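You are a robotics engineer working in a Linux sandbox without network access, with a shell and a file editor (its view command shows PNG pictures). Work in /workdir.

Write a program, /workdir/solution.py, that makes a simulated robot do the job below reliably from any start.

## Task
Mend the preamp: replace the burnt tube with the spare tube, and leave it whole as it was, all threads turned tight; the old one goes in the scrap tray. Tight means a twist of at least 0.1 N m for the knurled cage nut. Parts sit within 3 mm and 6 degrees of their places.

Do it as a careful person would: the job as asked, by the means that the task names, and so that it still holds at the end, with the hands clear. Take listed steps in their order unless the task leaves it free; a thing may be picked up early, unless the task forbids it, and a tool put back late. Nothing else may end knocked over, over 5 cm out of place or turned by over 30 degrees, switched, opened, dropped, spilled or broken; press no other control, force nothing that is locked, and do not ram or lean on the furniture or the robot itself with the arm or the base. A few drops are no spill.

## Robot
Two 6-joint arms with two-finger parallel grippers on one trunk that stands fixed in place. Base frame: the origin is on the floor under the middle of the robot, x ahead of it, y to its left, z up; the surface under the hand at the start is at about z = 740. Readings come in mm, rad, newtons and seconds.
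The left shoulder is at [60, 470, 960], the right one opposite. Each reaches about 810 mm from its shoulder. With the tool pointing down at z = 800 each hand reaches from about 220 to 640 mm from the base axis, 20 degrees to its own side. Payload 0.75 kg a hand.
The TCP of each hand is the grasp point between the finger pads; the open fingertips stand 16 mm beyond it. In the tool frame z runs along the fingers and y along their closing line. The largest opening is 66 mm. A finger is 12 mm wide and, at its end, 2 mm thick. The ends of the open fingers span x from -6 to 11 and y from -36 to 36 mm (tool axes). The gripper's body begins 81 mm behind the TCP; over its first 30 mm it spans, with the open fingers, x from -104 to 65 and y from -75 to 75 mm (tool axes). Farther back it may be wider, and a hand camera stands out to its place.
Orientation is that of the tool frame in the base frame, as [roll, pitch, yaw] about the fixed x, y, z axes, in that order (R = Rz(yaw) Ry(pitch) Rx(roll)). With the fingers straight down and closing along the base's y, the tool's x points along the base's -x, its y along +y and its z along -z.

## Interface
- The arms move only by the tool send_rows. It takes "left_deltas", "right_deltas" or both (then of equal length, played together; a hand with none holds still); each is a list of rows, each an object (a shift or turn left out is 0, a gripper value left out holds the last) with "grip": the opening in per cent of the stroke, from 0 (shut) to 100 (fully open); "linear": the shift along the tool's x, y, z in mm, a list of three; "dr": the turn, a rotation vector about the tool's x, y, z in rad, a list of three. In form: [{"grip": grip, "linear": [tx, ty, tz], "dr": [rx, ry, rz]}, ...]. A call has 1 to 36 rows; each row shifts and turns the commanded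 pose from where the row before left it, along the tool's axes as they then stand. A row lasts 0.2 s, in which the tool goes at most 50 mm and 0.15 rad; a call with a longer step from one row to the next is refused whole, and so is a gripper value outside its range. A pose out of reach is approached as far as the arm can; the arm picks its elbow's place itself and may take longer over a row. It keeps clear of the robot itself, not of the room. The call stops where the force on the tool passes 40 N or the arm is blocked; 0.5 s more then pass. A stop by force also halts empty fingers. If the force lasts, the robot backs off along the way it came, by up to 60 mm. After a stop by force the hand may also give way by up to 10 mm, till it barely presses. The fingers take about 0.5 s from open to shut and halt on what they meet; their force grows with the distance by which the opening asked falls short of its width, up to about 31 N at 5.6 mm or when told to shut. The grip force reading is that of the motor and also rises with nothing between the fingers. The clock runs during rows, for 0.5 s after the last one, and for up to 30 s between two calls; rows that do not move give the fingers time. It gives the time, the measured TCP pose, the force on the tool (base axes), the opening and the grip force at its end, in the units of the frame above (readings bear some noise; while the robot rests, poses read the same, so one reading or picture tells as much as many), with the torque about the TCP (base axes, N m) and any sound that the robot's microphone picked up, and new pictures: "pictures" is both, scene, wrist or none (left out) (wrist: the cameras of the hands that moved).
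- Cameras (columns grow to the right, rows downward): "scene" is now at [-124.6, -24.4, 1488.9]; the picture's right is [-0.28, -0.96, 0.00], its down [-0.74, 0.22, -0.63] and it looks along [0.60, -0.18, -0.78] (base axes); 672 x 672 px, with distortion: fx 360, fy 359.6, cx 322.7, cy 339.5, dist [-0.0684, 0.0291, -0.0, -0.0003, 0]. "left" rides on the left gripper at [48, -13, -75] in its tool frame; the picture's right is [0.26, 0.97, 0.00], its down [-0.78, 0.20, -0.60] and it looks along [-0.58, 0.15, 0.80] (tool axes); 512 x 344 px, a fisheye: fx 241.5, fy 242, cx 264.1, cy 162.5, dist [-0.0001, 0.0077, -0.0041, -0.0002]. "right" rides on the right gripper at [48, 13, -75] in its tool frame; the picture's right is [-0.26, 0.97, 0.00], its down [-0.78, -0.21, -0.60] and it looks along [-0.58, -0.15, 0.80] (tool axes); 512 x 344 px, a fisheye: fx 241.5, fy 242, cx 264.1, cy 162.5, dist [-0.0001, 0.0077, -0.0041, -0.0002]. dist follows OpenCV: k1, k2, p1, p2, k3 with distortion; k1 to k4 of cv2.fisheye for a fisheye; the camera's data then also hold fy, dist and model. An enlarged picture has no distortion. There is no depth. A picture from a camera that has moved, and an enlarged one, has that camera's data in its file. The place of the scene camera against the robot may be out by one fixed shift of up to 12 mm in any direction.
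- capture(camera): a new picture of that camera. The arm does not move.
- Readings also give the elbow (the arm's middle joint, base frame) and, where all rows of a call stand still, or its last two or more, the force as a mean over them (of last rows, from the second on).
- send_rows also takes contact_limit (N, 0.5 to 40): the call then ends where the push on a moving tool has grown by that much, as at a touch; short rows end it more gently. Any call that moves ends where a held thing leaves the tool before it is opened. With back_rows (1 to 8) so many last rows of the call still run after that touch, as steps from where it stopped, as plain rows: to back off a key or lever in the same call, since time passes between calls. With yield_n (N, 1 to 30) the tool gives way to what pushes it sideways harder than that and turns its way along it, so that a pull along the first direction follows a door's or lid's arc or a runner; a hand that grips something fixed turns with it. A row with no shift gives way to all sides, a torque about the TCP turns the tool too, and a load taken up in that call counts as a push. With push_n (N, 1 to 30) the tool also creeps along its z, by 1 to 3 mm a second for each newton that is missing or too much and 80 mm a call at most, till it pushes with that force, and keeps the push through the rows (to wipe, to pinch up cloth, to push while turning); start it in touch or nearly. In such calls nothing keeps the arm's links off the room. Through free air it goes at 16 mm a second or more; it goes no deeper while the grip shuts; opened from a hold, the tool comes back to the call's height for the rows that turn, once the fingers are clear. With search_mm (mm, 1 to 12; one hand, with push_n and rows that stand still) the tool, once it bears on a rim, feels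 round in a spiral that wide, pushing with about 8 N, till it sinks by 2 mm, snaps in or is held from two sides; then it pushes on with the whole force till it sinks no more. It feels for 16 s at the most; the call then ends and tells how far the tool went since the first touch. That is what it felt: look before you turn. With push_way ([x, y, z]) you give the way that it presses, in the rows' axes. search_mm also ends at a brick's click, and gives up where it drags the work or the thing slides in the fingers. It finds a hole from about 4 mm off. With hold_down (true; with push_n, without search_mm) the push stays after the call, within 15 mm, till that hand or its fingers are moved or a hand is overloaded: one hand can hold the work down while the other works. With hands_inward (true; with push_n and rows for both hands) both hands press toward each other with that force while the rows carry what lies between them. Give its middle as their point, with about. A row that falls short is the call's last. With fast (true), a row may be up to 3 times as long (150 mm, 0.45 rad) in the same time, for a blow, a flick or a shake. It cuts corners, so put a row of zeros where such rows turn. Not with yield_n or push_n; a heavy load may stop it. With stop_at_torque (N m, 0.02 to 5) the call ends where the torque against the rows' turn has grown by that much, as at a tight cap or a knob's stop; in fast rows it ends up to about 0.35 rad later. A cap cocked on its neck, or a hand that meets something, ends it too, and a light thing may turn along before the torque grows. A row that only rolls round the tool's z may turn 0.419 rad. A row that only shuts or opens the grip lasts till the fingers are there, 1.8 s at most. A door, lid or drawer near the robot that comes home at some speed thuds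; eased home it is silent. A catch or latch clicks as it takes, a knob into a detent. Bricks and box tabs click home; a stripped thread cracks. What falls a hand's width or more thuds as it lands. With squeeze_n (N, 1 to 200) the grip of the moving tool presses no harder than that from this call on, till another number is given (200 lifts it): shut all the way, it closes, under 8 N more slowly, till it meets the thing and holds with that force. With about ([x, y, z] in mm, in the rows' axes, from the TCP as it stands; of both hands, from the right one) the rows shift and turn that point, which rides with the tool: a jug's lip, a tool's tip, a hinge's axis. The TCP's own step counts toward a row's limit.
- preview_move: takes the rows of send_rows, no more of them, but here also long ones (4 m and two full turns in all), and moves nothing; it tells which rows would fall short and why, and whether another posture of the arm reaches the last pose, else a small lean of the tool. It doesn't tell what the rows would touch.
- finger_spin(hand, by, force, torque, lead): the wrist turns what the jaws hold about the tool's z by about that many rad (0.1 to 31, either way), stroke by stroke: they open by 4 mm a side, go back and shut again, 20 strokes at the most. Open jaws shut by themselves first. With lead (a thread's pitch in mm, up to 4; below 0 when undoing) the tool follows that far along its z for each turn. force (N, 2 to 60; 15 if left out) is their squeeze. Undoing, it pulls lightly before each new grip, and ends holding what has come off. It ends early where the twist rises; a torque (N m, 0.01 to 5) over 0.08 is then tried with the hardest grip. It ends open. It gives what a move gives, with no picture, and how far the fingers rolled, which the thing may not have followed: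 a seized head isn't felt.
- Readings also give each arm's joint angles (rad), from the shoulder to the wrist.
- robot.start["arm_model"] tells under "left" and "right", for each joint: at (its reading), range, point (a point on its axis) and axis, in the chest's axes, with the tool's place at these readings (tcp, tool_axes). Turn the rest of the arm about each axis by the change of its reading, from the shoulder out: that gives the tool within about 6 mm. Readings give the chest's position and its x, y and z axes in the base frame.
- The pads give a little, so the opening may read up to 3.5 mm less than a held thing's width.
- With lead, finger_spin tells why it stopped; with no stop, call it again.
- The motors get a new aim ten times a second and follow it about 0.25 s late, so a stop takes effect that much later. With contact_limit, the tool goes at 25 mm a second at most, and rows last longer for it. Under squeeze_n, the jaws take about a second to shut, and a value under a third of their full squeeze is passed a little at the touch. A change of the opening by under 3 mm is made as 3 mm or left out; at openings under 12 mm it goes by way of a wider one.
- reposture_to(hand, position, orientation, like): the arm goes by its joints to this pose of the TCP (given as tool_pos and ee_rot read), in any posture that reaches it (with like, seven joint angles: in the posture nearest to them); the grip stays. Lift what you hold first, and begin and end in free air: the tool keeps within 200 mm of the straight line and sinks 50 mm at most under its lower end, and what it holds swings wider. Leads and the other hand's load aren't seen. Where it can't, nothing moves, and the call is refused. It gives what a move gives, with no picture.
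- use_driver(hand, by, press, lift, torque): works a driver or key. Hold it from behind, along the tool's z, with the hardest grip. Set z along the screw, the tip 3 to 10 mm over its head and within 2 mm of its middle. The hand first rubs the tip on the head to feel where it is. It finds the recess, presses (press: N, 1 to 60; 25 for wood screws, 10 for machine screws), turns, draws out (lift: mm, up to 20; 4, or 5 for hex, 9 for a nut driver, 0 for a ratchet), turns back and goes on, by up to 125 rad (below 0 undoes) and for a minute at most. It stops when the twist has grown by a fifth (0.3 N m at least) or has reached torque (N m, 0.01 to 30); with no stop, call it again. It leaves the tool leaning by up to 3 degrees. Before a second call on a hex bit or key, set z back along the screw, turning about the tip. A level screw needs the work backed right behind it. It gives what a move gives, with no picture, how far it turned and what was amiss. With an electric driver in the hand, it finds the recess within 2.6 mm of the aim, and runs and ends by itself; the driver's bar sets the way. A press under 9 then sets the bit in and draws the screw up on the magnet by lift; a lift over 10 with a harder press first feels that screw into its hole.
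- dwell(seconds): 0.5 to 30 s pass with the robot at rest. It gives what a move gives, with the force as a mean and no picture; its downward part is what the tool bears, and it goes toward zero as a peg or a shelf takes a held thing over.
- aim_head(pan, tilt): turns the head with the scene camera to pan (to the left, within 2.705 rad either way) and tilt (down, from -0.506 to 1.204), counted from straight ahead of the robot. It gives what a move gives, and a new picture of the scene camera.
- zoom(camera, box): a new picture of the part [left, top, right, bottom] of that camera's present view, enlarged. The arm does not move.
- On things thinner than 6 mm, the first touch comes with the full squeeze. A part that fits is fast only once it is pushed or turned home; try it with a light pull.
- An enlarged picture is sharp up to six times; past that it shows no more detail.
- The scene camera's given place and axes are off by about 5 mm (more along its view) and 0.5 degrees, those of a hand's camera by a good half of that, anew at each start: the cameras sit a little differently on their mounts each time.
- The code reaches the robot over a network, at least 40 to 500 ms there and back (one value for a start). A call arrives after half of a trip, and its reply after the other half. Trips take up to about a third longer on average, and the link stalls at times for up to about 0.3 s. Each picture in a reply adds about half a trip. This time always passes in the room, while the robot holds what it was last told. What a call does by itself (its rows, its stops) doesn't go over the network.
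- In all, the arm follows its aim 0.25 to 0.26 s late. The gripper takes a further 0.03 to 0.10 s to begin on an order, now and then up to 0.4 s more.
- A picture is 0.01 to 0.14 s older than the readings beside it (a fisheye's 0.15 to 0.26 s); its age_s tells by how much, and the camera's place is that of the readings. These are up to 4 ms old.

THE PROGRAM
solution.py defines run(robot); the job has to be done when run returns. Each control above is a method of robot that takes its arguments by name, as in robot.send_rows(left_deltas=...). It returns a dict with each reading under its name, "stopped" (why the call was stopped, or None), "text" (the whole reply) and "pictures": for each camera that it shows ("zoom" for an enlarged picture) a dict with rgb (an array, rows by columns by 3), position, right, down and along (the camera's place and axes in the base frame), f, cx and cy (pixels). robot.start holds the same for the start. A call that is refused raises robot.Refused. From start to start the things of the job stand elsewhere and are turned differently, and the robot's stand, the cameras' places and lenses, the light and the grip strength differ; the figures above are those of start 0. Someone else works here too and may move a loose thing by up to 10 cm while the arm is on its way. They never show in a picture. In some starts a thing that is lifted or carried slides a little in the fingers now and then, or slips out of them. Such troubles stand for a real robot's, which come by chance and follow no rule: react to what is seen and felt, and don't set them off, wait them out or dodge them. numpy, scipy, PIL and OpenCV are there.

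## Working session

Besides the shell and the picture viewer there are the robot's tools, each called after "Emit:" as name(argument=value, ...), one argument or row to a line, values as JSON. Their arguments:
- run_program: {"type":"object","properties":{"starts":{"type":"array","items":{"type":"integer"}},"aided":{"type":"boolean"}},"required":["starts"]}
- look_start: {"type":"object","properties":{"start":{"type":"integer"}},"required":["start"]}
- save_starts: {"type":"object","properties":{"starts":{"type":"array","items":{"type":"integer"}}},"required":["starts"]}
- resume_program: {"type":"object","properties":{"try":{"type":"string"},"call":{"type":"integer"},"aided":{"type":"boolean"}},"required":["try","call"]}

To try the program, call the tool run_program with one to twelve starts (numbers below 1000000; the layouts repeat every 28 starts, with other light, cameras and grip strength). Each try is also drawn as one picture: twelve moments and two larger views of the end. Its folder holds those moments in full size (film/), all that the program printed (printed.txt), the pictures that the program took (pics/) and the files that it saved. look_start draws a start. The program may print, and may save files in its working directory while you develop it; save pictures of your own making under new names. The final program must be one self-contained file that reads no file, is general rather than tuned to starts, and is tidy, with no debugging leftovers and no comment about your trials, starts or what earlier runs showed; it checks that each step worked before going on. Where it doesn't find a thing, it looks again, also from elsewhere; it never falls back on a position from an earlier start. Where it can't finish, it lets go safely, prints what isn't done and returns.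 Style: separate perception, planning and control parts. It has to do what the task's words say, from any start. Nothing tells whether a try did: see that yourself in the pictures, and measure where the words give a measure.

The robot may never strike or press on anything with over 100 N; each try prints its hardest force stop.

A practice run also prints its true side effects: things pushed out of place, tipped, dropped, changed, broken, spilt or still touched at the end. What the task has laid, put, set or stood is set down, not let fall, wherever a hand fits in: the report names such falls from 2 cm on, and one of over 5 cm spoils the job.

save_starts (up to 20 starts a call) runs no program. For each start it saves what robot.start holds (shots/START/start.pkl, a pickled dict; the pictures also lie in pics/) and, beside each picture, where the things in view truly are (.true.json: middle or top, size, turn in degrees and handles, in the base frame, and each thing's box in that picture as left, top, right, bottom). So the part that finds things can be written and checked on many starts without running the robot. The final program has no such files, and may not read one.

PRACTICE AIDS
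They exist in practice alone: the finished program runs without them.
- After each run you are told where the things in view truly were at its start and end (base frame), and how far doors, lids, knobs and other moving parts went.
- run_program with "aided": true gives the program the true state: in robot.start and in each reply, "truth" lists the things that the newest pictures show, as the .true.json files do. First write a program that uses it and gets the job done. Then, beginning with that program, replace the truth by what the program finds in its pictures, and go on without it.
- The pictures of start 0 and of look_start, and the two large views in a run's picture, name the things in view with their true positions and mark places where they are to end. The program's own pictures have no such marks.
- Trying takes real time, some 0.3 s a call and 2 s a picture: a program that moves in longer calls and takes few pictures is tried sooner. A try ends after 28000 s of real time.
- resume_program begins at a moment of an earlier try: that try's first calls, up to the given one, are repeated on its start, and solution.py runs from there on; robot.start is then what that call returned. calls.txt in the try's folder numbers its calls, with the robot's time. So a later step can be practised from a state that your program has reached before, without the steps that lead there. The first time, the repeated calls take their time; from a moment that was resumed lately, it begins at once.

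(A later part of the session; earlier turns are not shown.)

```bash
cd /workdir; cat src/bb_parts.py src/bc_find.py
```

```text
# ======================================================================
# Perception: models of the things
# ======================================================================

WOOD, BLACK, TEAL, GREY = tone(225, 180, 125), tone(40, 37, 40), tone(50, 75, 85), tone(88, 82, 76)
RED, GOLD, SILVER, CREAM = tone(140, 58, 40), tone(190, 145, 40), tone(190, 180, 175), tone(140, 115, 85)
IVORY, BROWN, SCARLET, PAPER = tone(170, 155, 130), tone(160, 112, 68), tone(185, 48, 42), tone(200, 185, 165)

TABLE = 740.0
POST_Y, SOCKET_YS, PITCH, THREAD = 88.0, (-47.0, 0.0, 47.0), 1.0, 6.0
DECK, POST_TOP, TUBE_FOOT, BAR_FOOT, CAGE_FOOT, NUT_FOOT = 50.3, 143.0, 52.0, 123.0, 51.0, 135.0
NUT_HEIGHT, BAR_HEIGHT, CAGE_TOP, HANDLE_TOP, TUBE_HEIGHT, TRAY_FLOOR = 12.0, 9.0, 84.0, 100.5, 77.0, 4.0


def finger_solids(opening, colour=UNKNOWN, margin=0.0):
    """Both fingers in the tool frame, grown by margin."""
    solids = []
    for side in (-1, 1):
        wedge = np.array([(-1.1, 0, 15), (8.4, 0, 15), (-1.1, 2.4, 15), (8.4, 2.4, 15),
                          (-20.8, 5.4, -40), (19, 5.4, -40), (-20.8, 27.5, -40), (19, 27.5, -40)])
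        wedge += margin * np.array([(x, y, z) for z in (1, 0) for y in (-1, 1) for x in (-1, 1)])
        root = np.array([(x, y, z) for y in (5, 29) for x, z in
                         ((17, -32), (25, -33), (30, -39), (30, -48), (22, -80), (-28, -80), (-28, -52), (-21, -38))],
                        float)
        for corners in (wedge, root):
            corners[:, 1] = side * (corners[:, 1] + opening / 2)
        solids += [Hull(wedge, colour, () if margin else ((0, 1), (0, 4), (3, 7))), Hull(root)]
    return solids


def patch(xs, ys, z, spacing=4.0):
    return lattice(xs, ys, z, spacing)


def border(xs, ys, z, spacing=4.0):
    return np.vstack([patch(x, ys, z, spacing) for x in xs] + [patch(xs, y, z, spacing) for y in ys])


def circle(radius, z, x=0.0, y=0.0):
    around = angles(12)
    return np.c_[x + radius * np.cos(around), y + radius * np.sin(around), z + 0 * around]


class Thing:
    """A thing with its model and its place in the frame of what bears it: the preamp, a hand, or the table.

    solids are what the cameras see and bulk is what the hands keep clear of. rest is its frame against
    the spot where it lies on the table. marks are level sets of points over that spot, each with the
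    shade it shows. A turn by period about the upright leaves it looking the same. berth is the room that
    is kept round it, and opening how wide the fingers come to it. A part of the preamp has a seat there:
    it is clear of the rest rise mm above it, begins to fit entry mm above it with its point at the height
    lead, and goes home under the presses (N).
    """

    solids, bulk, marks, rest, period = [], [], [], np.eye(4), 2 * np.pi
    weight, berth, width, opening, squeeze = 0.0, 50.0, 0.0, 0.0, 30
    rise, entry, lead, presses = 45.0, 0.0, 0.0, ()

    def __init__(self, name, place=None, bearer=None):
        self.name, self.place, self.bearer = name, place, bearer
        self.seat, self.seated = None if bearer is None else place.copy(), bearer is not None
        self.doubt, self.last = 5.0, None
        corners = np.vstack([solid.bounds for solid in self.bulk])
        self.extent = Box(*zip(corners.min(0), corners.max(0)), UNKNOWN)

    @property
    def known(self):
        return self.place is not None and (not isinstance(self.bearer, Thing) or self.bearer.known)

    @property
    def frame(self):
        return self.place if self.bearer is None else self.bearer.frame @ self.place

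    @property
    def body(self):
        return self.solids, self.frame

    @property
    def corners(self):
        return carry(self.frame, lattice(*zip(self.extent.low, self.extent.high), 1000))

    @property
    def middle(self):
        return self.corners.mean(0)

    @property
    def spot(self):
        return self.frame @ inv(self.rest)

    def put(self, frame):
        self.place = frame if self.bearer is None else inv(self.bearer.frame) @ frame

    def hand_to(self, bearer):
        frame = self.frame
        self.bearer = bearer
        self.put(frame)

    def lay(self, spot, level=TABLE):
        self.bearer, self.place = None, flat((*spot[:2, 3], level), yaw_of(spot)) @ self.rest

    def lose(self):
        self.last = self.frame
        self.bearer, self.place, self.seated = None, None, False


class Preamp(Thing):
    """Without its loose parts; the origin lies on the table under the middle socket, x points to its back."""

    bulk = [Box((-39, 116), (-110, 110), (1, DECK), TEAL, 1.5),
            Box((60.9, 107.7), (7.2, 82.7), (40, 95.8), BLACK, 4),
            *(Cylinder(86, y, 12, (40, 90.3), SILVER, 2) for y in (-35.3, -75.2)),
            *(Cylinder(0, y, 4.8, (40, BAR_FOOT - 2), SHINY, weight=0.6) for y in (-POST_Y, POST_Y)),
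            *(Cylinder(0, y, 2.9, (BAR_FOOT - 2, POST_TOP - 2), SHINY, weight=0.6) for y in (-POST_Y, POST_Y))]
    solids = [*bulk, Box((-39.4, -39), (-109, 109), (2, DECK - 1), CREAM, weight=0),
              *(Cylinder(0, y, 17, (40, 62.3), IVORY) for y in SOCKET_YS)]
    marks = [("pale", np.vstack([circle(6, 90, 86, y) for y in (-35.3, -75.2)])),
             ("dark", patch((70, 102), (14, 76), 95)),
             ("teal", patch(-34, (-104, 104), DECK)),
             ("not dark", np.vstack([patch((-39, 0), y, 0) for y in (-124, 124)]))]
    closed_marks = [*marks, ("pale", patch((-2, 2), (-18, 18), CAGE_FOOT + HANDLE_TOP)),
                    ("dark", border((-22, 22), (-102, 102), NUT_FOOT))]


class Cage(Thing):
    ends = sorted([side * slot + edge for side in (-1, 1) for slot in (40, 54, 68) for edge in (-3.7, 3.7)] + [-106, 106])
    sheet = (CAGE_TOP - 1.5, CAGE_TOP)
    handle = Box((-6.5, 6.5), (-23, 23), (CAGE_TOP - 2, HANDLE_TOP), SILVER, 2)
    solids = [handle]
    for first in range(0, len(ends), 2):
        solids.append(Box((-17, 17), ends[first:first + 2], sheet, BLACK))
    for side in (-1, 1):
        solids += [Box((side * 17, side * 28), (-106, 106), sheet, BLACK),
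                   Box((-28, 28), (side * 103, side * 106), (0, sheet[0]), BLACK),
                   Box((side * 24, side * 27), (-103, 103), (2, sheet[0] - 1), UNKNOWN, weight=0)]
    bulk = [handle, Box((-28, 28), (-106, 106), (0, CAGE_TOP), BLACK)]
    marks = [("pale", patch((-2, 2), (-18, 18), HANDLE_TOP)), ("dark", border((-22, 22), (-100, 100), CAGE_TOP)),
             ("not dark", border((-42, 42), (-122, 122), CAGE_TOP))]
    period, weight, width, opening = np.pi, 2.8, 13.5, 30.0
    rise, entry, lead, presses = 105.0, 10.0, CAGE_TOP, (4, 6)


class Bar(Thing):
    bulk = [Box((-12.2, 12.2), (-98, 98), (0, BAR_HEIGHT), RED)]
    solids = [*bulk, *(Cylinder(0, y, radius, (BAR_HEIGHT - 0.1, BAR_HEIGHT + 0.05), BLACK, weight=0.6)
                       for y, radius in ((-POST_Y, 3.4), (POST_Y, 3.4), *((y, 5.0) for y in SOCKET_YS)))]
    marks = [("red", border((-8, 8), (-93, 93), BAR_HEIGHT)), ("not red", border((-24, 24), (-110, 110), BAR_HEIGHT))]
    period, weight, width, opening = np.pi, 0.5, 23.0, 38.0
    entry, presses = 20.0, (2, 4)


class Nut(Thing):
    bulk = [Cylinder(0, 0, 9.7, (0, NUT_HEIGHT), GOLD, 0.7)]
    solids = [*bulk, Cylinder(0, 0, 2.7, (NUT_HEIGHT - 0.1, NUT_HEIGHT + 0.05), tone(95, 50, 15))]
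    marks = [("gold", circle(6, NUT_HEIGHT)), ("not gold", circle(20, NUT_HEIGHT / 2))]
    period, weight, width, opening, squeeze = 0.0, 0.3, 18.2, 29.0, 200


class Tube(Thing):
    """The origin lies between the ends of the pins, z points to the tip."""

    solids = [Cylinder(0, 0, 7.5, (0, 11.5), UNKNOWN, weight=0), Cylinder(0, 0, 14.5, (11.5, 27), BLACK, 1),
              Cylinder(0, 0, 7.3, (31, 54), GREY, weight=0.7), Dome(58, 13.2, SHINY)]
    bulk = [Cylinder(0, 0, 9, (0, 12), BLACK), Cylinder(0, 0, 14, (12, 63), BLACK),
            Cylinder(0, 0, 9, (63, 70), BLACK), Cylinder(0, 0, 2.5, (70, TUBE_HEIGHT), BLACK)]
    rest = pose((-38.5, 0, 15.3), rot(Y * 92.5 * DEG))
    marks = [("dark", patch((-24, -14), (-11, 11), 14, 2.5)), ("dim", patch((-6, 14), (-4, 4), 14, 2.5)),
             ("not dark", np.vstack([patch((-2, 14), y, 14) for y in (-14, 14)])),
             ("wood", border((-50, 48), (-26, 26), 8))]
    weight, berth, width, opening, squeeze = 0.4, 110.0, 25.0, 36.0, 26
    entry, presses = 11.0, (4, 8, 11, 14)


class Tray(Thing):
    bulk = [Box((-65, 65), (-45, 45), (0, TRAY_FLOOR), SCARLET),
            *(Box((side * 62, side * 65), (-45, 45), (0, 26), SCARLET) for side in (-1, 1)),
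            *(Box((-65, 65), (side * 42, side * 45), (0, 26), SCARLET) for side in (-1, 1))]
    solids = [Hull([(x * (65 - taper), y * (45 - taper), z) for z, taper in ((0, 3), (26, 0))
                    for x, y in ((1, 1), (-1, 1), (-1, -1), (1, -1))], SCARLET,
                   [(first + side, first + (side + 1) % 4) for first in (0, 4) for side in range(4)])]
    marks = [("red", border((-60, 60), (-40, 40), 26)), ("red", patch((-40, 40), (-24, 24), 26, 8)),
             ("not red", border((-72, 72), (-52, 52), 26))]
    period, berth = np.pi, 70.0


class Stand(Thing):
    bulk = [Box((-30, 30), (-30, 30), (0, 18), BROWN)]
    solids = [*bulk, Cylinder(0, 0, 10.5, (17.9, 18.05), tone(95, 62, 35))]
    marks = [("brown", border((-24, 24), (-24, 24), 18)), ("dim", circle(5, 18)),
             ("not brown", border((-42, 42), (-42, 42), 12)), ("wood", border((-46, 46), (-46, 46), 6))]
    period = np.pi / 2


class Leaflet(Thing):
    """The folded card behind the preamp; the origin is the middle of its front foot."""

    bulk = [Hull([(x, y, z) for y in (-210, 210) for x, z in ((0, 0), (193, 0), (125, 265), (135, 265))], PAPER)]
    solids = bulk
    marks = [("paper", patch(8, (-200, 200), 12)), ("not paper", patch(-14, (-200, 200), 0)),
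             *(("paper", np.vstack([patch(z / 2, y, z) for y in (-203, 203)])) for z in (60, 140)),
             *(("not paper", np.vstack([patch(z / 2, y, z) for y in (-225, 225)])) for z in (30, 90))]


class Trunk(Thing):
    """The robot's own plate with the feet of its arms."""

    bulk = [Box((-300, 175), (-620, 620), (793, 834), UNKNOWN, weight=0),
            *(Cylinder(60, y, 105, (834, 925), UNKNOWN, weight=0) for y in (-470, 470))]
    solids = bulk


# ======================================================================
# Perception: finding things by their colours
# ======================================================================

BENCH = (120.0, 860.0), (-480.0, 820.0)


def level_grid(area, level, cell):
    xs, ys = (np.arange(low, high + cell, cell) for low, high in area)
    return np.stack(np.meshgrid(xs, ys, [level], indexing="ij"), -1)[:, :, 0]


class Shades:
    """How much each pixel looks like each kind of surface (0 to 1), judged against the table's colour."""

    def __init__(self, view, covers=(), table=None):
        self.view = view
        self.pixels = np.stack(np.meshgrid(np.arange(0, view.width, 4), np.arange(0, view.height, 4)), -1) + 1.5
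        self.rays = view.rays(self.pixels.reshape(-1, 2))
        ground = view.on_level(self.pixels, TABLE)
        bench = self.cover(covers) & (self.rays[:, 2].reshape(ground.shape[:2]) < -0.2)
        for axis, (low, high) in enumerate(BENCH):
            bench &= (ground[..., axis] > low) & (ground[..., axis] < high)
        colours = 255 * view.tones ** 2 + 2
        self.table = self._table_colour(view.sample(self.pixels, colours)[bench]) if table is None else table
        red, light, blue = (colours / self.table).transpose(2, 0, 1)
        green, blue = light / red, blue / light
        cool = green * blue
        self.maps = {
            "dark": ramp(light, 0.55, 0.36) * ramp(cool, 0.85, 1.1),
            "dim": ramp(light, 0.72, 0.5),
            "red": ramp(green, 0.8, 0.66),
            "gold": ramp(blue / green, 0.88, 0.72) * ramp(green, 0.6, 0.7) * ramp(light, 0.15, 0.3),
            "teal": ramp(green, 1.1, 1.35),
            "pale": ramp(cool, 1.1, 1.3) * ramp(light, 0.4, 0.7),
            "paper": ramp(cool, 1.12, 1.3) * ramp(green, 1.0, 1.1),
            "brown": ramp(green, 0.98, 0.9) * ramp(green, 0.7, 0.8) * ramp(light, 0.95, 0.8),
            "wood": (ramp(light, 0.3, 0.45) * ramp(green, 0.76, 0.84) * ramp(green, 1.28, 1.2)
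                     * ramp(blue, 0.72, 0.82) * ramp(blue, 1.4, 1.28))}

    def cover(self, bodies):
        """Leaves out of account what these bodies hide."""
        seen = np.isinf(cast(self.view.eye, self.rays, bodies)[0]).reshape(self.pixels.shape[:2])
        seen &= self.view.shows(self.pixels, 1)
        self.seen = cv2.resize(seen.astype(np.float32), (self.view.width, self.view.height))
        return seen

    def share_seen(self, marks, spot):
        pixels = self.view.project(carry(spot, np.vstack([points for _, points in marks])))[None]
        return float((self.view.sample(pixels, self.seen) * self.view.shows(pixels, 1)).mean())

    @staticmethod
    def _table_colour(colours):
        red, green, blue = colours.T
        woody = colours[(green > 0.62 * red) & (green < 0.93 * red) & (blue > 0.35 * red) & (blue < 0.74 * red) & (red > 60)]
        if len(woody) < 30:
            return (255 * WOOD ** 2).astype(np.float32)
        return np.median(woody[woody[:, 0] >= np.median(woody[:, 0])], axis=0)

    def at(self, shade, points, unseen=0.5):
        """The shade where the points show; a shade's name may begin with 'not'."""
        pixels = self.view.project(points)
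        value = self.view.sample(pixels, self.maps[shade.removeprefix("not ")])
        seen = self.view.sample(pixels, self.seen) * self.view.shows(pixels, 1)
        return seen * (1 - value if shade.startswith("not ") else value) + (1 - seen) * unseen

    def score(self, marks, spot):
        """How well the marks fit at one spot (0 to 1)."""
        shares = [self.at(shade, carry(spot, points)[None], 0.6).mean() for shade, points in marks]
        return float(np.prod(shares)) ** (1 / len(marks))

    def matches(self, marks, area, yaws, level=TABLE, cell=3.0, count=3):
        """The spots in the area where the marks fit best, each with its score (0 to 1)."""
        pad = int(max(np.linalg.norm(points[:, :2], axis=1).max() for _, points in marks) / cell) + 2
        wide = [(low - pad * cell, high + pad * cell) for low, high in area]
        plans = [self.at(shade, level_grid(wide, level + points[0, 2], cell), 0.4).astype(np.float32)
                 for shade, points in marks]
        scores = np.ones((len(yaws), plans[0].shape[0] - 2 * pad, plans[0].shape[1] - 2 * pad), np.float32)
        for score, yaw in zip(scores, yaws):
            for plan, (_, points) in zip(plans, marks):
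                kernel = np.zeros((2 * pad + 1, 2 * pad + 1), np.float32)
                cells = np.round(points @ rot(Z * yaw).T / cell).astype(int) + pad
                np.add.at(kernel, (cells[:, 0], cells[:, 1]), 1 / len(points))
                score *= np.maximum(cv2.matchTemplate(plan, kernel, cv2.TM_CCORR), 0)
        found, near = [], int(30 / cell)
        for _ in range(count):
            turn, row, column = np.unravel_index(scores.argmax(), scores.shape)
            spot = flat((area[0][0] + row * cell, area[1][0] + column * cell, level), yaws[turn])
            found.append((float(scores.max()) ** (1 / len(marks)), spot))
            alike = np.abs(wrap(np.array(yaws) - yaws[turn])) < np.pi / 2
            scores[alike, max(row - near, 0):row + near, max(column - near, 0):column + near] = 0
        return found


def square(spot, half):
    return [(middle - half, middle + half) for middle in spot[:2, 3]]


def yaws_of(thing, step=9 * DEG):
    return np.arange(0, thing.period + 1e-6 - step / 2, step) if thing.period else [0.0]


class FreeTable:
    """How far each point of the table is from its rim and from anything that is not bare wood."""

    CELL = 4.0

    def __init__(self):
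        self.grid = level_grid(BENCH, TABLE, self.CELL)
        self.top, self.bare, self.room = np.zeros((3, *self.grid.shape[:2]), np.float32)

    def find_top(self, shades):
        """The table's top spans the largest patch of wood that no edge runs through."""
        light = cv2.GaussianBlur(np.log(shades.view.sample(shades.view.project(self.grid)) + 0.05), (0, 0), 1)
        step = np.linalg.norm(np.gradient(light, axis=(0, 1)), axis=(0, 3))
        even = ((shades.at("wood", self.grid, unseen=0) > 0.5) & (step < 0.03)).astype(np.uint8)
        _, labels, stats, _ = cv2.connectedComponentsWithStats(cv2.erode(even, np.ones((3, 3))), connectivity=4)
        if len(stats) < 2:
            raise Setback("the table does not show")
        largest = cv2.findNonZero((labels == 1 + stats[1:, cv2.CC_STAT_AREA].argmax()).astype(np.uint8))
        self.top = cv2.fillConvexPoly(np.zeros_like(even), cv2.convexHull(largest), 1)

    def update(self, shades):
        if not self.top.any():
            self.find_top(shades)
        self.bare = shades.at("wood", self.grid, unseen=self.bare) * self.top
        bare = cv2.morphologyEx((self.bare > 0.5).astype(np.uint8), cv2.MORPH_CLOSE, np.ones((2, 2), np.uint8))
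        bare[[0, -1], :], bare[:, [0, -1]] = 0, 0
        self.room = cv2.distanceTransform(bare, cv2.DIST_L2, 5) * self.CELL

    def distance(self, points):
        cells = np.round((points[..., :2] - [BENCH[0][0], BENCH[1][0]]) / self.CELL).astype(int)
        cells = np.clip(cells, 0, np.array(self.room.shape) - 1)
        return self.room[cells[..., 0], cells[..., 1]]


def mottle(view, tube):
    """How uneven a tube's dome looks: a sound one mirrors the room, a burnt one is an even milky white."""
    sight = unit(carry(tube.frame, 63 * Z) - view.eye)
    side = unit(np.cross(sight, X))
    disc = patch((-8, 8), (-8, 8), 0, 0.8)
    disc = disc[np.linalg.norm(disc, axis=1) < 8]
    points = carry(tube.frame, 66 * Z) + disc[:, :1] * side + disc[:, 1:2] * np.cross(sight, side)
    light = view.sample(view.project(points)[None]).mean(-1) ** 2
    return float(np.subtract(*np.percentile(light, [80, 20])) / (np.median(light) + 0.02))
```

```bash
cd /workdir; cat src/c_kin.py src/cc_plan.py
```

```text
# ======================================================================
# Planning: arm kinematics
# ======================================================================

JOINTS = [0, 1, 3, 4, 5, 6]
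HAND_LENGTH = 200.0
USUAL_POSTURE = np.array([0, 0.6, 1.3, 0, 1.2, 0])
ELBOW_LEAST, ELBOW_EASY = 0.70, 0.76


class Kinematics:
    """The six moving joints of one arm, in the base frame."""

    def __init__(self, model, chest):
        self.zero = np.array(model["at"])[JOINTS]
        self.limits = np.array(model["range"])[JOINTS]
        self.points = carry(chest, np.array(model["point"])[JOINTS])
        self.axes = unit(np.array(model["axis"])[JOINTS]) @ chest[:3, :3].T
        axes = Rotation.from_matrix(np.array(model["tool_axes"], float).T).as_matrix()
        self.tool = chest @ pose(model["tcp"], axes)
        _, points, axes = self.chain(np.zeros(6))
        upper = points[2] - points[1]
        self.shoulder, self.mirror = points[1], np.where(np.abs(axes[:, 2]) > 0.5, np.sign(axes[:, 2]), 1)
        self.upper, self.crook, self.fore = norm(upper), np.arctan2(upper[0], upper[2]), norm(points[4] - points[2])

    def chain(self, joints):
        """The tool's pose, and each joint's point and axis."""
        turns = Rotation.from_rotvec(self.axes * (joints - self.zero)[:, None]).as_matrix()
        frame, points, axes = np.eye(4), [], []
        for turn, point, axis in zip(turns, self.points, self.axes):
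            points.append(carry(frame, point))
            axes.append(frame[:3, :3] @ axis)
            frame = frame @ pose(point - turn @ point, turn)
        return frame @ self.tool, np.array(points), np.array(axes)

    def forward(self, joints):
        return self.chain(joints)[0]

    def jacobian(self, joints):
        tool, points, axes = self.chain(joints)
        return np.vstack([np.cross(axes, tool[:3, 3] - points).T, axes.T])

    def postures(self, frames):
        """The joints for many tool poses at once, elbow up; a pose out of reach gets a straight elbow."""
        wrist = frames[:, :3, 3] - HAND_LENGTH * frames[:, :3, 2] - self.shoulder
        heading = np.arctan2(wrist[:, 1], wrist[:, 0])
        cosine = ((wrist ** 2).sum(1) - self.upper ** 2 - self.fore ** 2) / (2 * self.upper * self.fore)
        bend = np.arccos(np.clip(cosine, -1, 1))
        slant = np.arctan2(np.hypot(wrist[:, 0], wrist[:, 1]), wrist[:, 2])
        slant -= np.arctan2(self.fore * np.sin(bend), self.upper + self.fore * np.cos(bend))
        forearm = Rotation.from_euler("ZY", np.c_[heading, slant + bend]).as_matrix()
        hand = forearm.transpose(0, 2, 1) @ frames[:, :3, :3]
        return self.mirror * np.c_[heading, slant - self.crook, bend + self.crook,
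                                   np.arctan2(hand[:, 1, 2], hand[:, 0, 2]), np.arccos(np.clip(hand[:, 2, 2], -1, 1)),
                                   np.arctan2(hand[:, 2, 1], -hand[:, 2, 0])]

    def skeletons(self, postures):
        """The elbows, wrists and tool poses of many postures at once."""
        heading, slant, bend, *hand = (self.mirror * postures).T
        upper = Rotation.from_euler("ZY", np.c_[heading, slant + self.crook])
        forearm = Rotation.from_euler("ZY", np.c_[heading, slant + bend])
        elbows = self.shoulder + upper.apply(self.upper * Z)
        wrists = elbows + forearm.apply(self.fore * Z)
        frames = np.tile(np.eye(4), (len(postures), 1, 1))
        frames[:, :3, :3] = (forearm * Rotation.from_euler("ZYZ", np.transpose(hand))).as_matrix()
        frames[:, :3, 3] = wrists + HAND_LENGTH * frames[:, :3, 2]
        return elbows, wrists, frames

    def inverse(self, goal, guess):
        """The joints for a tool pose near the guess, or None where there are none."""
        joints = np.array(guess, float)
        scale = np.array([1, 1, 1, 200, 200, 200.0])
        for _ in range(60):
            tool, points, axes = self.chain(joints)
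            miss = twist_between(tool, goal) * scale
            if norm(miss) < 0.005:
                return joints
            slope = np.vstack([np.cross(axes, tool[:3, 3] - points).T, axes.T]) * scale[:, None]
            step = np.linalg.solve(slope.T @ slope + 4 * np.eye(6), slope.T @ miss)
            joints = joints + step * min(1.0, 0.4 / (np.abs(step).max() + 1e-9))
            joints[2] = max(joints[2], 0.03)
        return None


class ArmModel:
    """Where the tool truly is at given motor angles: a Kalman filter on the arm's errors.

    The state holds joint offsets, sag under gravity, a shift of the arm's foot, a misfit of
    the tool on the wrist, and a local rest that fades as the arm moves.
    """

    OFFSETS, SAG, FOOT, WRIST, LOCAL = slice(0, 6), slice(6, 9), slice(9, 12), slice(12, 18), slice(18, 24)
    LOCAL_SPREAD = np.array([0.8, 0.8, 0.9, 0.004, 0.004, 0.003])

    def __init__(self, kinematics):
        self.kinematics = kinematics
        self.state = np.zeros(24)
        self.state[self.SAG] = 0.002, 0.002, 0.01
        spread = np.r_[0.018, 0.015, 0.02, 0.04, 0.035, 0.04, 0.001, 0.002, 0.01, 10, 10, 2,
                       0.5, 0.5, 0.5, 0.005, 0.005, 0.005, self.LOCAL_SPREAD]
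        self.covariance = np.diag(spread ** 2)

    def _bend(self, joints, state):
        tool, points, axes = self.kinematics.chain(joints)
        weights = ((points[1] + points[2]) / 2, 8.0), ((points[2] + points[4]) / 2, 8.0), (carry(tool, -120 * Z), 9.0)
        bend = state[self.OFFSETS].copy()
        for link, joint in enumerate((1, 2, 4)):
            moment = sum((middle - points[joint]) * weight for middle, weight in weights[link:]) / 1000
            bend[joint] += state[self.SAG][link] * (axes[joint][1] * moment[0] - axes[joint][0] * moment[1])
        return bend

    def tool(self, joints, state=None):
        state = self.state if state is None else state
        frame = self.kinematics.forward(joints + self._bend(joints, state)) @ twist_pose(state[self.WRIST], 0 * Z)
        return shifted(twist_pose(state[self.LOCAL], frame[:3, 3]) @ frame, state[self.FOOT])

    def joints_for(self, goal):
        frame = shifted(goal, -self.state[self.FOOT])
        frame = twist_pose(-self.state[self.LOCAL], frame[:3, 3]) @ frame @ twist_pose(-self.state[self.WRIST], 0 * Z)
        joints = self.kinematics.inverse(frame, self.kinematics.postures(frame[None])[0])
        return None if joints is None else joints - self._bend(joints - self.state[self.OFFSETS], self.state)

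    def postures(self, frames):
        """Rough motor angles for many tool poses."""
        postures = self.kinematics.postures(shifted(frames, -self.state[self.FOOT])) - self._bend(USUAL_POSTURE, self.state)
        postures[:, 5] = wrap(postures[:, 5])
        return postures

    def skeletons(self, postures):
        elbows, wrists, frames = self.kinematics.skeletons(postures + self._bend(USUAL_POSTURE, self.state))
        foot = self.state[self.FOOT]
        return elbows + foot, wrists + foot, shifted(frames, foot)

    def span(self, elbow):
        """Where the shoulder is, and how far the wrist is from it at this reading of the elbow."""
        points = self.kinematics.chain(np.array([0, 0, elbow + self.state[2], 0, 0, 0]))[1]
        return points[1] + self.state[self.FOOT] + self.state[self.LOCAL][:3], norm(points[4] - points[1])

    def moved(self, distance):
        keep = np.exp(-distance / 120.0)
        self.state[self.LOCAL] *= keep
        self.covariance[self.LOCAL, :] *= keep
        self.covariance[:, self.LOCAL] *= keep
        self.covariance[self.LOCAL, self.LOCAL] += np.diag(self.LOCAL_SPREAD ** 2) * (1 - keep ** 2)

    def doubt(self, joints, pivot):
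        """How the state moves the hand about pivot, and the covariance of that motion."""
        back = inv(self.tool(joints))
        columns = []
        for nudge in np.eye(24) * 1e-5:
            motion = self.tool(joints, self.state + nudge) @ back
            columns.append(np.r_[carry(motion, pivot) - pivot, rotvec(motion[:3, :3])] / 1e-5)
        slope = np.array(columns).T
        return slope, slope @ self.covariance @ slope.T

    def learn(self, slope, doubt, twist, covariance):
        gain = self.covariance @ slope.T @ np.linalg.inv(doubt)
        self.state += gain @ twist
        self.covariance -= gain @ (doubt - covariance) @ gain.T



# ======================================================================
# Planning: clearance, grasps, places and routes
# ======================================================================

PAD = np.array([2.5, 0, 8.0])


def balls(points, radius):
    return np.c_[points, np.full(len(points), radius)]


HAND_BALLS = np.vstack([
    balls(lattice((-20, 12), (-68, 68), (-84, -96), 14), 13),
    balls(lattice((28, 56), (-17, 17), (-80, -85), 14), 13),
    balls(lattice((-94, -74), (-17, 17), -102, 14), 14),
    balls(lattice((-110, -40), (-17, 17), (-118, -132), 18), 15),
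    balls(lattice(0, 0, (-135, -200), 22), 48)])


def finger_balls(opening):
    """Points on both fingers, for the clearance test."""
    sections = [(15, -1.1, 8.4, 2.4), (7, -4, 10, 6), (-2, -7, 11.7, 10), (-12, -11, 13.6, 14.7), (-24, -15, 16, 20),
                (-38, -21, 29, 28), (-50, -28, 29, 29), (-68, -28, 22, 29)]
    points = [lattice((low, high), side * (opening / 2 + np.array([0, outer])), z, 12)
              for side in (-1, 1) for z, low, high, outer in sections]
    return balls(np.vstack(points), 1.5)


def thing_balls(thing):
    """Points on a thing's bulk, in its own frame."""
    found = []
    for solid in thing.bulk:
        if isinstance(solid, Box):
            points = lattice(*zip(solid.low, solid.high), 16)
            found.append(balls(points[solid.distance(points) > -0.1], 0))
        else:
            radius = min(solid.radius, np.ptp(solid.zs) / 2)
            found += [balls(circle(solid.radius - radius, z, *solid.middle), radius)
                      for z in np.linspace(solid.zs[0] + radius, solid.zs[1] - radius, 3)]
    return np.unique(np.vstack(found).round(2), axis=0)


def moved_balls(frame, spheres):
    return np.c_[carry(frame, spheres[:, :3]), spheres[:, 3]]


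def clearances(arm, postures, spheres, obstacles):
    """The least gap between the obstacles and the arm with these spheres on its tool, for each posture."""
    elbows, wrists, frames = arm.model.skeletons(postures)
    parts = np.linspace(0.1, 1, 7)[None, :, None]
    points = np.concatenate([spheres[:, :3] @ frames[:, :3, :3].transpose(0, 2, 1) + frames[:, None, :3, 3],
                             wrists[:, None] + parts * (elbows - wrists)[:, None]], 1)
    radii = np.r_[spheres[:, 3], np.full(parts.size, 42.0)]
    gaps = points[..., 2] - radii - TABLE + 4
    for thing in obstacles:
        local = carry(inv(thing.frame), points)
        near = thing.extent.distance(local) - radii < 60
        if near.any():
            closest = np.min([solid.distance(local[near]) for solid in thing.bulk], axis=0)
            gaps[near] = np.minimum(gaps[near], closest - np.broadcast_to(radii, near.shape)[near])
    return gaps.min(1)


def strain(arm, postures):
    """How awkward each posture is; infinite where the arm cannot work in it."""
    limits = arm.kinematics.limits
    room = np.minimum(postures - limits[:, 0], limits[:, 1] - postures)
    cost = 1.5 * ramp(postures[:, 2], 1.15, ELBOW_EASY) ** 2 + ramp(room, 0.5, 0.1).sum(1)
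    cost += 0.25 * postures[:, 3] ** 2 + 0.02 * postures[:, 5] ** 2 + 2 * ramp(postures[:, 4], 0.7, 0.3) ** 2
    cost += 2 * ramp(postures[:, 2], 2.1, 2.7)
    usable = (postures[:, 2] > ELBOW_EASY) & (room.min(1) > 0.12) & (postures[:, 4] > 0.3) & (np.abs(postures[:, 3]) < 2.2)
    return np.where(usable, cost, np.inf)


class Options:
    """Poses that a thing could be taken from or put in, each with a cost; rise is the straight way over them."""

    def __init__(self, frames, costs=0.0, rise=45.0):
        self.frames = np.array(frames).reshape(-1, 4, 4)
        self.costs, self.rise = np.broadcast_to(costs, len(self.frames)), rise

    def best(self, arm, grasp, opening, obstacles, limit=np.inf):
        """The least cost at which the arm serves one of the poses with this grasp, and that pose."""
        if not len(self.frames):
            return np.inf, None
        low, high = (arm.model.postures(shifted(self.frames @ grasp, Z * height)) for height in (1.5, self.rise))
        costs = self.costs + np.maximum(strain(arm, low), strain(arm, high))
        costs[np.abs(low - high).max(1) > 1.5] = np.inf
        order, best = np.argsort(costs), (limit, None)
        tips, body = finger_balls(opening), HAND_BALLS
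        for first in range(0, min(len(order), 400), 16):
            batch = order[first:first + 16]
            batch = batch[costs[batch] < best[0]]
            if not len(batch):
                break
            postures = np.vstack([low[batch], (low[batch] + high[batch]) / 2])
            gaps = [clearances(arm, postures, spheres, obstacles).reshape(2, -1).min(0) for spheres in (tips, body)]
            totals = costs[batch] + 2 * ramp(gaps[0], 5, 0) + 2 * ramp(gaps[1], 20, 0)
            totals[np.minimum(*gaps) < 0] = np.inf
            if totals.min() < best[0]:
                best = totals.min(), self.frames[batch[totals.argmin()]]
        return (np.inf, None) if best[1] is None else best


def pad_grasp(height, yaw, pitch, short=0.0):
    """A tool pose in a thing's frame with the pads on its upright axis."""
    return upright(Z * height, yaw, pitch) @ pose(-PAD - Z * short)


def grasps_of(thing):
    """Tool poses in the thing's frame, each with a cost."""
    if isinstance(thing, Nut):
        return [(upright(Z * 16, 0) @ pose(-0.5 * X), 0.0)]
    if isinstance(thing, Tube):
        return [(pad_grasp(height, 0, pitch * DEG, short), (abs(pitch) / 70) ** 2 + short / 2)
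                for pitch in range(-100, 101, 10) for height, short in ((53, 0), (46, 0), (46, 3))]
    height = CAGE_TOP + 9.5 if isinstance(thing, Cage) else 9.0
    return [(pad_grasp(height, yaw * DEG, pitch * DEG), ((pitch - 18) / 25) ** 2)
            for yaw in (-90, 90) for pitch in (-20, -10, 0, 10, 20, 30, 40)]


def spun(frame, turns):
    return [frame @ flat(0 * Z, turn) for turn in turns]


def likenesses(thing, frame, rise=45.0):
    """The poses in which the thing is just as it is at frame."""
    if isinstance(thing, Tube) and abs(frame[2, 2]) < 0.7:
        rolls = np.array([0, -9, 9, -18, 18, -27, 27]) * DEG
        return Options(spun(frame, np.r_[rolls, rolls + np.pi]), np.tile(np.abs(rolls) * 6, 2), rise)
    return Options([frame] if isinstance(thing, (Bar, Cage)) else spun(frame, angles(24)), 0.0, rise)


def tray_places(tray):
    """The tube in the tray, lying or with its tip still raised."""
    frames, costs = [], []
    for tilt in np.array([2, 12, 22, 32]) * DEG:
        lowest = max(9 * np.cos(tilt), 14.5 * np.cos(tilt) - 11.5 * np.sin(tilt))
        lying = pose((-38.5, 0, TRAY_FLOOR + lowest), rot(Y * (np.pi / 2 - tilt)))
        for turn in np.array([0, -15, 15, -30, 30]) * DEG:
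            for yaw in (turn, turn + np.pi):
                frames += spun(tray.frame @ flat(0 * Z, yaw) @ lying, (0, np.pi))
                costs += [8 * tilt ** 2 + 2 * turn ** 2] * 2
    return Options(frames, costs)


def parking_places(thing, free, others, near):
    """Spots on the bare table, the better the more room they leave round the other things."""
    spots = lattice((230, 620), (-400, 760), TABLE, 30)
    spots = spots[free.distance(spots) > 30]
    outline = moved_balls(thing.rest, thing_balls(thing))
    height = (outline[:, 2] + outline[:, 3]).max()
    outline = outline[ConvexHull(outline[:, :2], qhull_options="QJ").vertices]
    outline = np.vstack([outline + part * (np.roll(outline, 1, 0) - outline) for part in (0, 0.25, 0.5, 0.75)])
    frames, costs = [], []
    for yaw in angles(12):
        points = spots[:, None] + carry(flat(0 * Z, yaw), outline[:, :3] * [1, 1, 0]) + 8 * Z
        room = (free.distance(points) - outline[:, 3]).min(1)
        cost = 2 * ramp(room, 45, 15) + np.linalg.norm(spots[:, :2] - near[:2], axis=1) / 400
        for other in others:
            gap = (other.extent.distance(carry(inv(other.frame), points)) - outline[:, 3]).min(1)
            cost += 4 * ramp(gap, other.berth + 1.4 * height, 20) ** 2
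            room = np.minimum(room, gap - 10)
        for spot, spot_cost in zip(spots[room > 15], cost[room > 15]):
            variants = spun(flat(spot, yaw) @ thing.rest, (0, np.pi) if isinstance(thing, Tube) else (0,))
            frames += variants
            costs += [spot_cost] * len(variants)
    return Options(frames, costs)


def mount_poses(hand, free, obstacles):
    """Tool poses at which the hand's camera sees its fingertips against bare table, the best first."""
    poses = np.array([upright(point, yaw, 25 * DEG) for point in lattice((260, 520), (-360, 560), TABLE + 130, 40)
                      for yaw in angles(8)])
    postures = hand.model.postures(poses)
    eyes = np.array([carry(frame, hand.mount[:3, 3]) for frame in poses])
    sights = poses[:, :3, 3] + 10 * poses[:, :3, 2] - eyes
    room = free.distance(eyes + sights * (TABLE - eyes[:, 2:]) / sights[:, 2:])
    costs = strain(hand, postures) + 6 * ramp(room, 130, 30) + np.abs(postures - hand.joints).sum(1) / 6
    order = np.argsort(costs)[:60]
    gaps = clearances(hand, postures[order], np.vstack([HAND_BALLS, finger_balls(66)]), obstacles)
    return poses[order[(gaps > 55) & np.isfinite(costs[order])]]


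def lookout(hands, point, obstacles):
    """The hand and the tool pose from which its camera best sees round a point of the table, or None."""
    best = (np.inf, None)
    turns = np.array([upright(0 * Z, yaw, pitch * DEG) for yaw in angles(8) for pitch in (-25, 0, 25)])
    for hand in hands:
        poses = shifted(turns, point) @ pose(-hand.mount[:3, 3] - 320 * unit((-0.25, 0, 1)))
        postures = hand.model.postures(poses)
        slant = 1 + poses[:, 2, :3] @ unit((-0.25, 0, 1))
        costs = strain(hand, postures) + 12 * slant + np.abs(postures - hand.joints).sum(1) / 12
        costs[clearances(hand, postures, np.vstack([HAND_BALLS, finger_balls(66)]), obstacles) < 35] = np.inf
        if costs.min() < best[0]:
            best = costs.min(), (hand, poses[costs.argmin()])
    return best[1]


class Carry:
    """One pick and place: the thing is taken as if turned by turn, with the tool at grasp in that frame."""

    def __init__(self, cost, hand, turn, grasp, goal):
        self.cost, self.hand, self.turn, self.grasp, self.goal = cost, hand, turn, grasp, goal


def plan_carry(hands, thing, goals, obstacles):
    """The cheapest way to take the thing and put it at one of the goals, or None."""
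    best, starts = None, likenesses(thing, thing.frame, thing.rise if thing.bearer else 45.0)
    for hand in hands:
        for grasp, cost in grasps_of(thing):
            limit = (best.cost if best else np.inf) - cost
            taking, start = starts.best(hand, grasp, thing.opening, obstacles, limit)
            if start is not None:
                putting, goal = goals.best(hand, grasp, thing.opening, obstacles, limit - taking)
                if goal is not None:
                    best = Carry(cost + taking + putting, hand, inv(thing.frame) @ start, grasp, goal)
    return best


def relay_places(hands, thing, places, goals, obstacles):
    """The places, each dearer by what it costs to carry the thing on from there to one of the goals."""
    onward = np.full(len(places.frames), np.inf)
    for hand in hands:
        for grasp, cost in grasps_of(thing):
            cost += goals.best(hand, grasp, thing.opening, obstacles)[0]
            if np.isfinite(cost):
                tools = places.frames @ grasp
                steep = ramp(-tools[:, 2, 2], 0.75, 0.55) * 6
                strains = [strain(hand, hand.model.postures(shifted(tools, Z * height))) for height in (0, places.rise)]
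                onward = np.minimum(onward, cost + steep + np.maximum(*strains))
    if isinstance(thing, Tube):
        onward = np.repeat(onward.reshape(-1, 2).min(1), 2)
    usable = np.isfinite(onward)
    return Options(places.frames[usable], (places.costs + 2 * onward)[usable])


def plan_route(arm, goal, obstacles, pace):
    """Postures that take the tool straight up, across in joint space, and straight down to goal."""
    spheres = np.vstack([HAND_BALLS, finger_balls(arm.opening)])
    if arm.held:
        spheres = np.vstack([spheres, moved_balls(arm.held.place, thing_balls(arm.held))])
    end = arm.solve(goal)
    if end is None:
        raise Setback(f"the {arm.side} hand cannot reach {goal[:3, 3].round()}")
    legs = []
    for posture in (arm.joints, end):
        frame, ladder = arm.model.tool(posture), {0: [posture]}
        for height in (45, 100, 170, 250):
            try:
                ladder[height] = [posture, *arm.line([shifted(frame, Z * height)], min(pace, 22), posture)]
            except Setback:
                break
        legs.append(ladder)
    best = (-np.inf, None)
    for up, down in sorted(itertools.product(*legs), key=sum):
        across = arm.arc(legs[0][up][-1], legs[1][down][-1], pace)
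        gap = clearances(arm, np.array([legs[0][up][-1], *across]), spheres, obstacles).min()
        if gap > best[0] + 2:
            best = gap, legs[0][up][1:] + across + legs[1][down][-2::-1]
        if gap > 22:
            break
    if best[0] < 2:
        raise Setback(f"the {arm.side} hand has no free way to {goal[:3, 3].round()}")
    return best[1]
```

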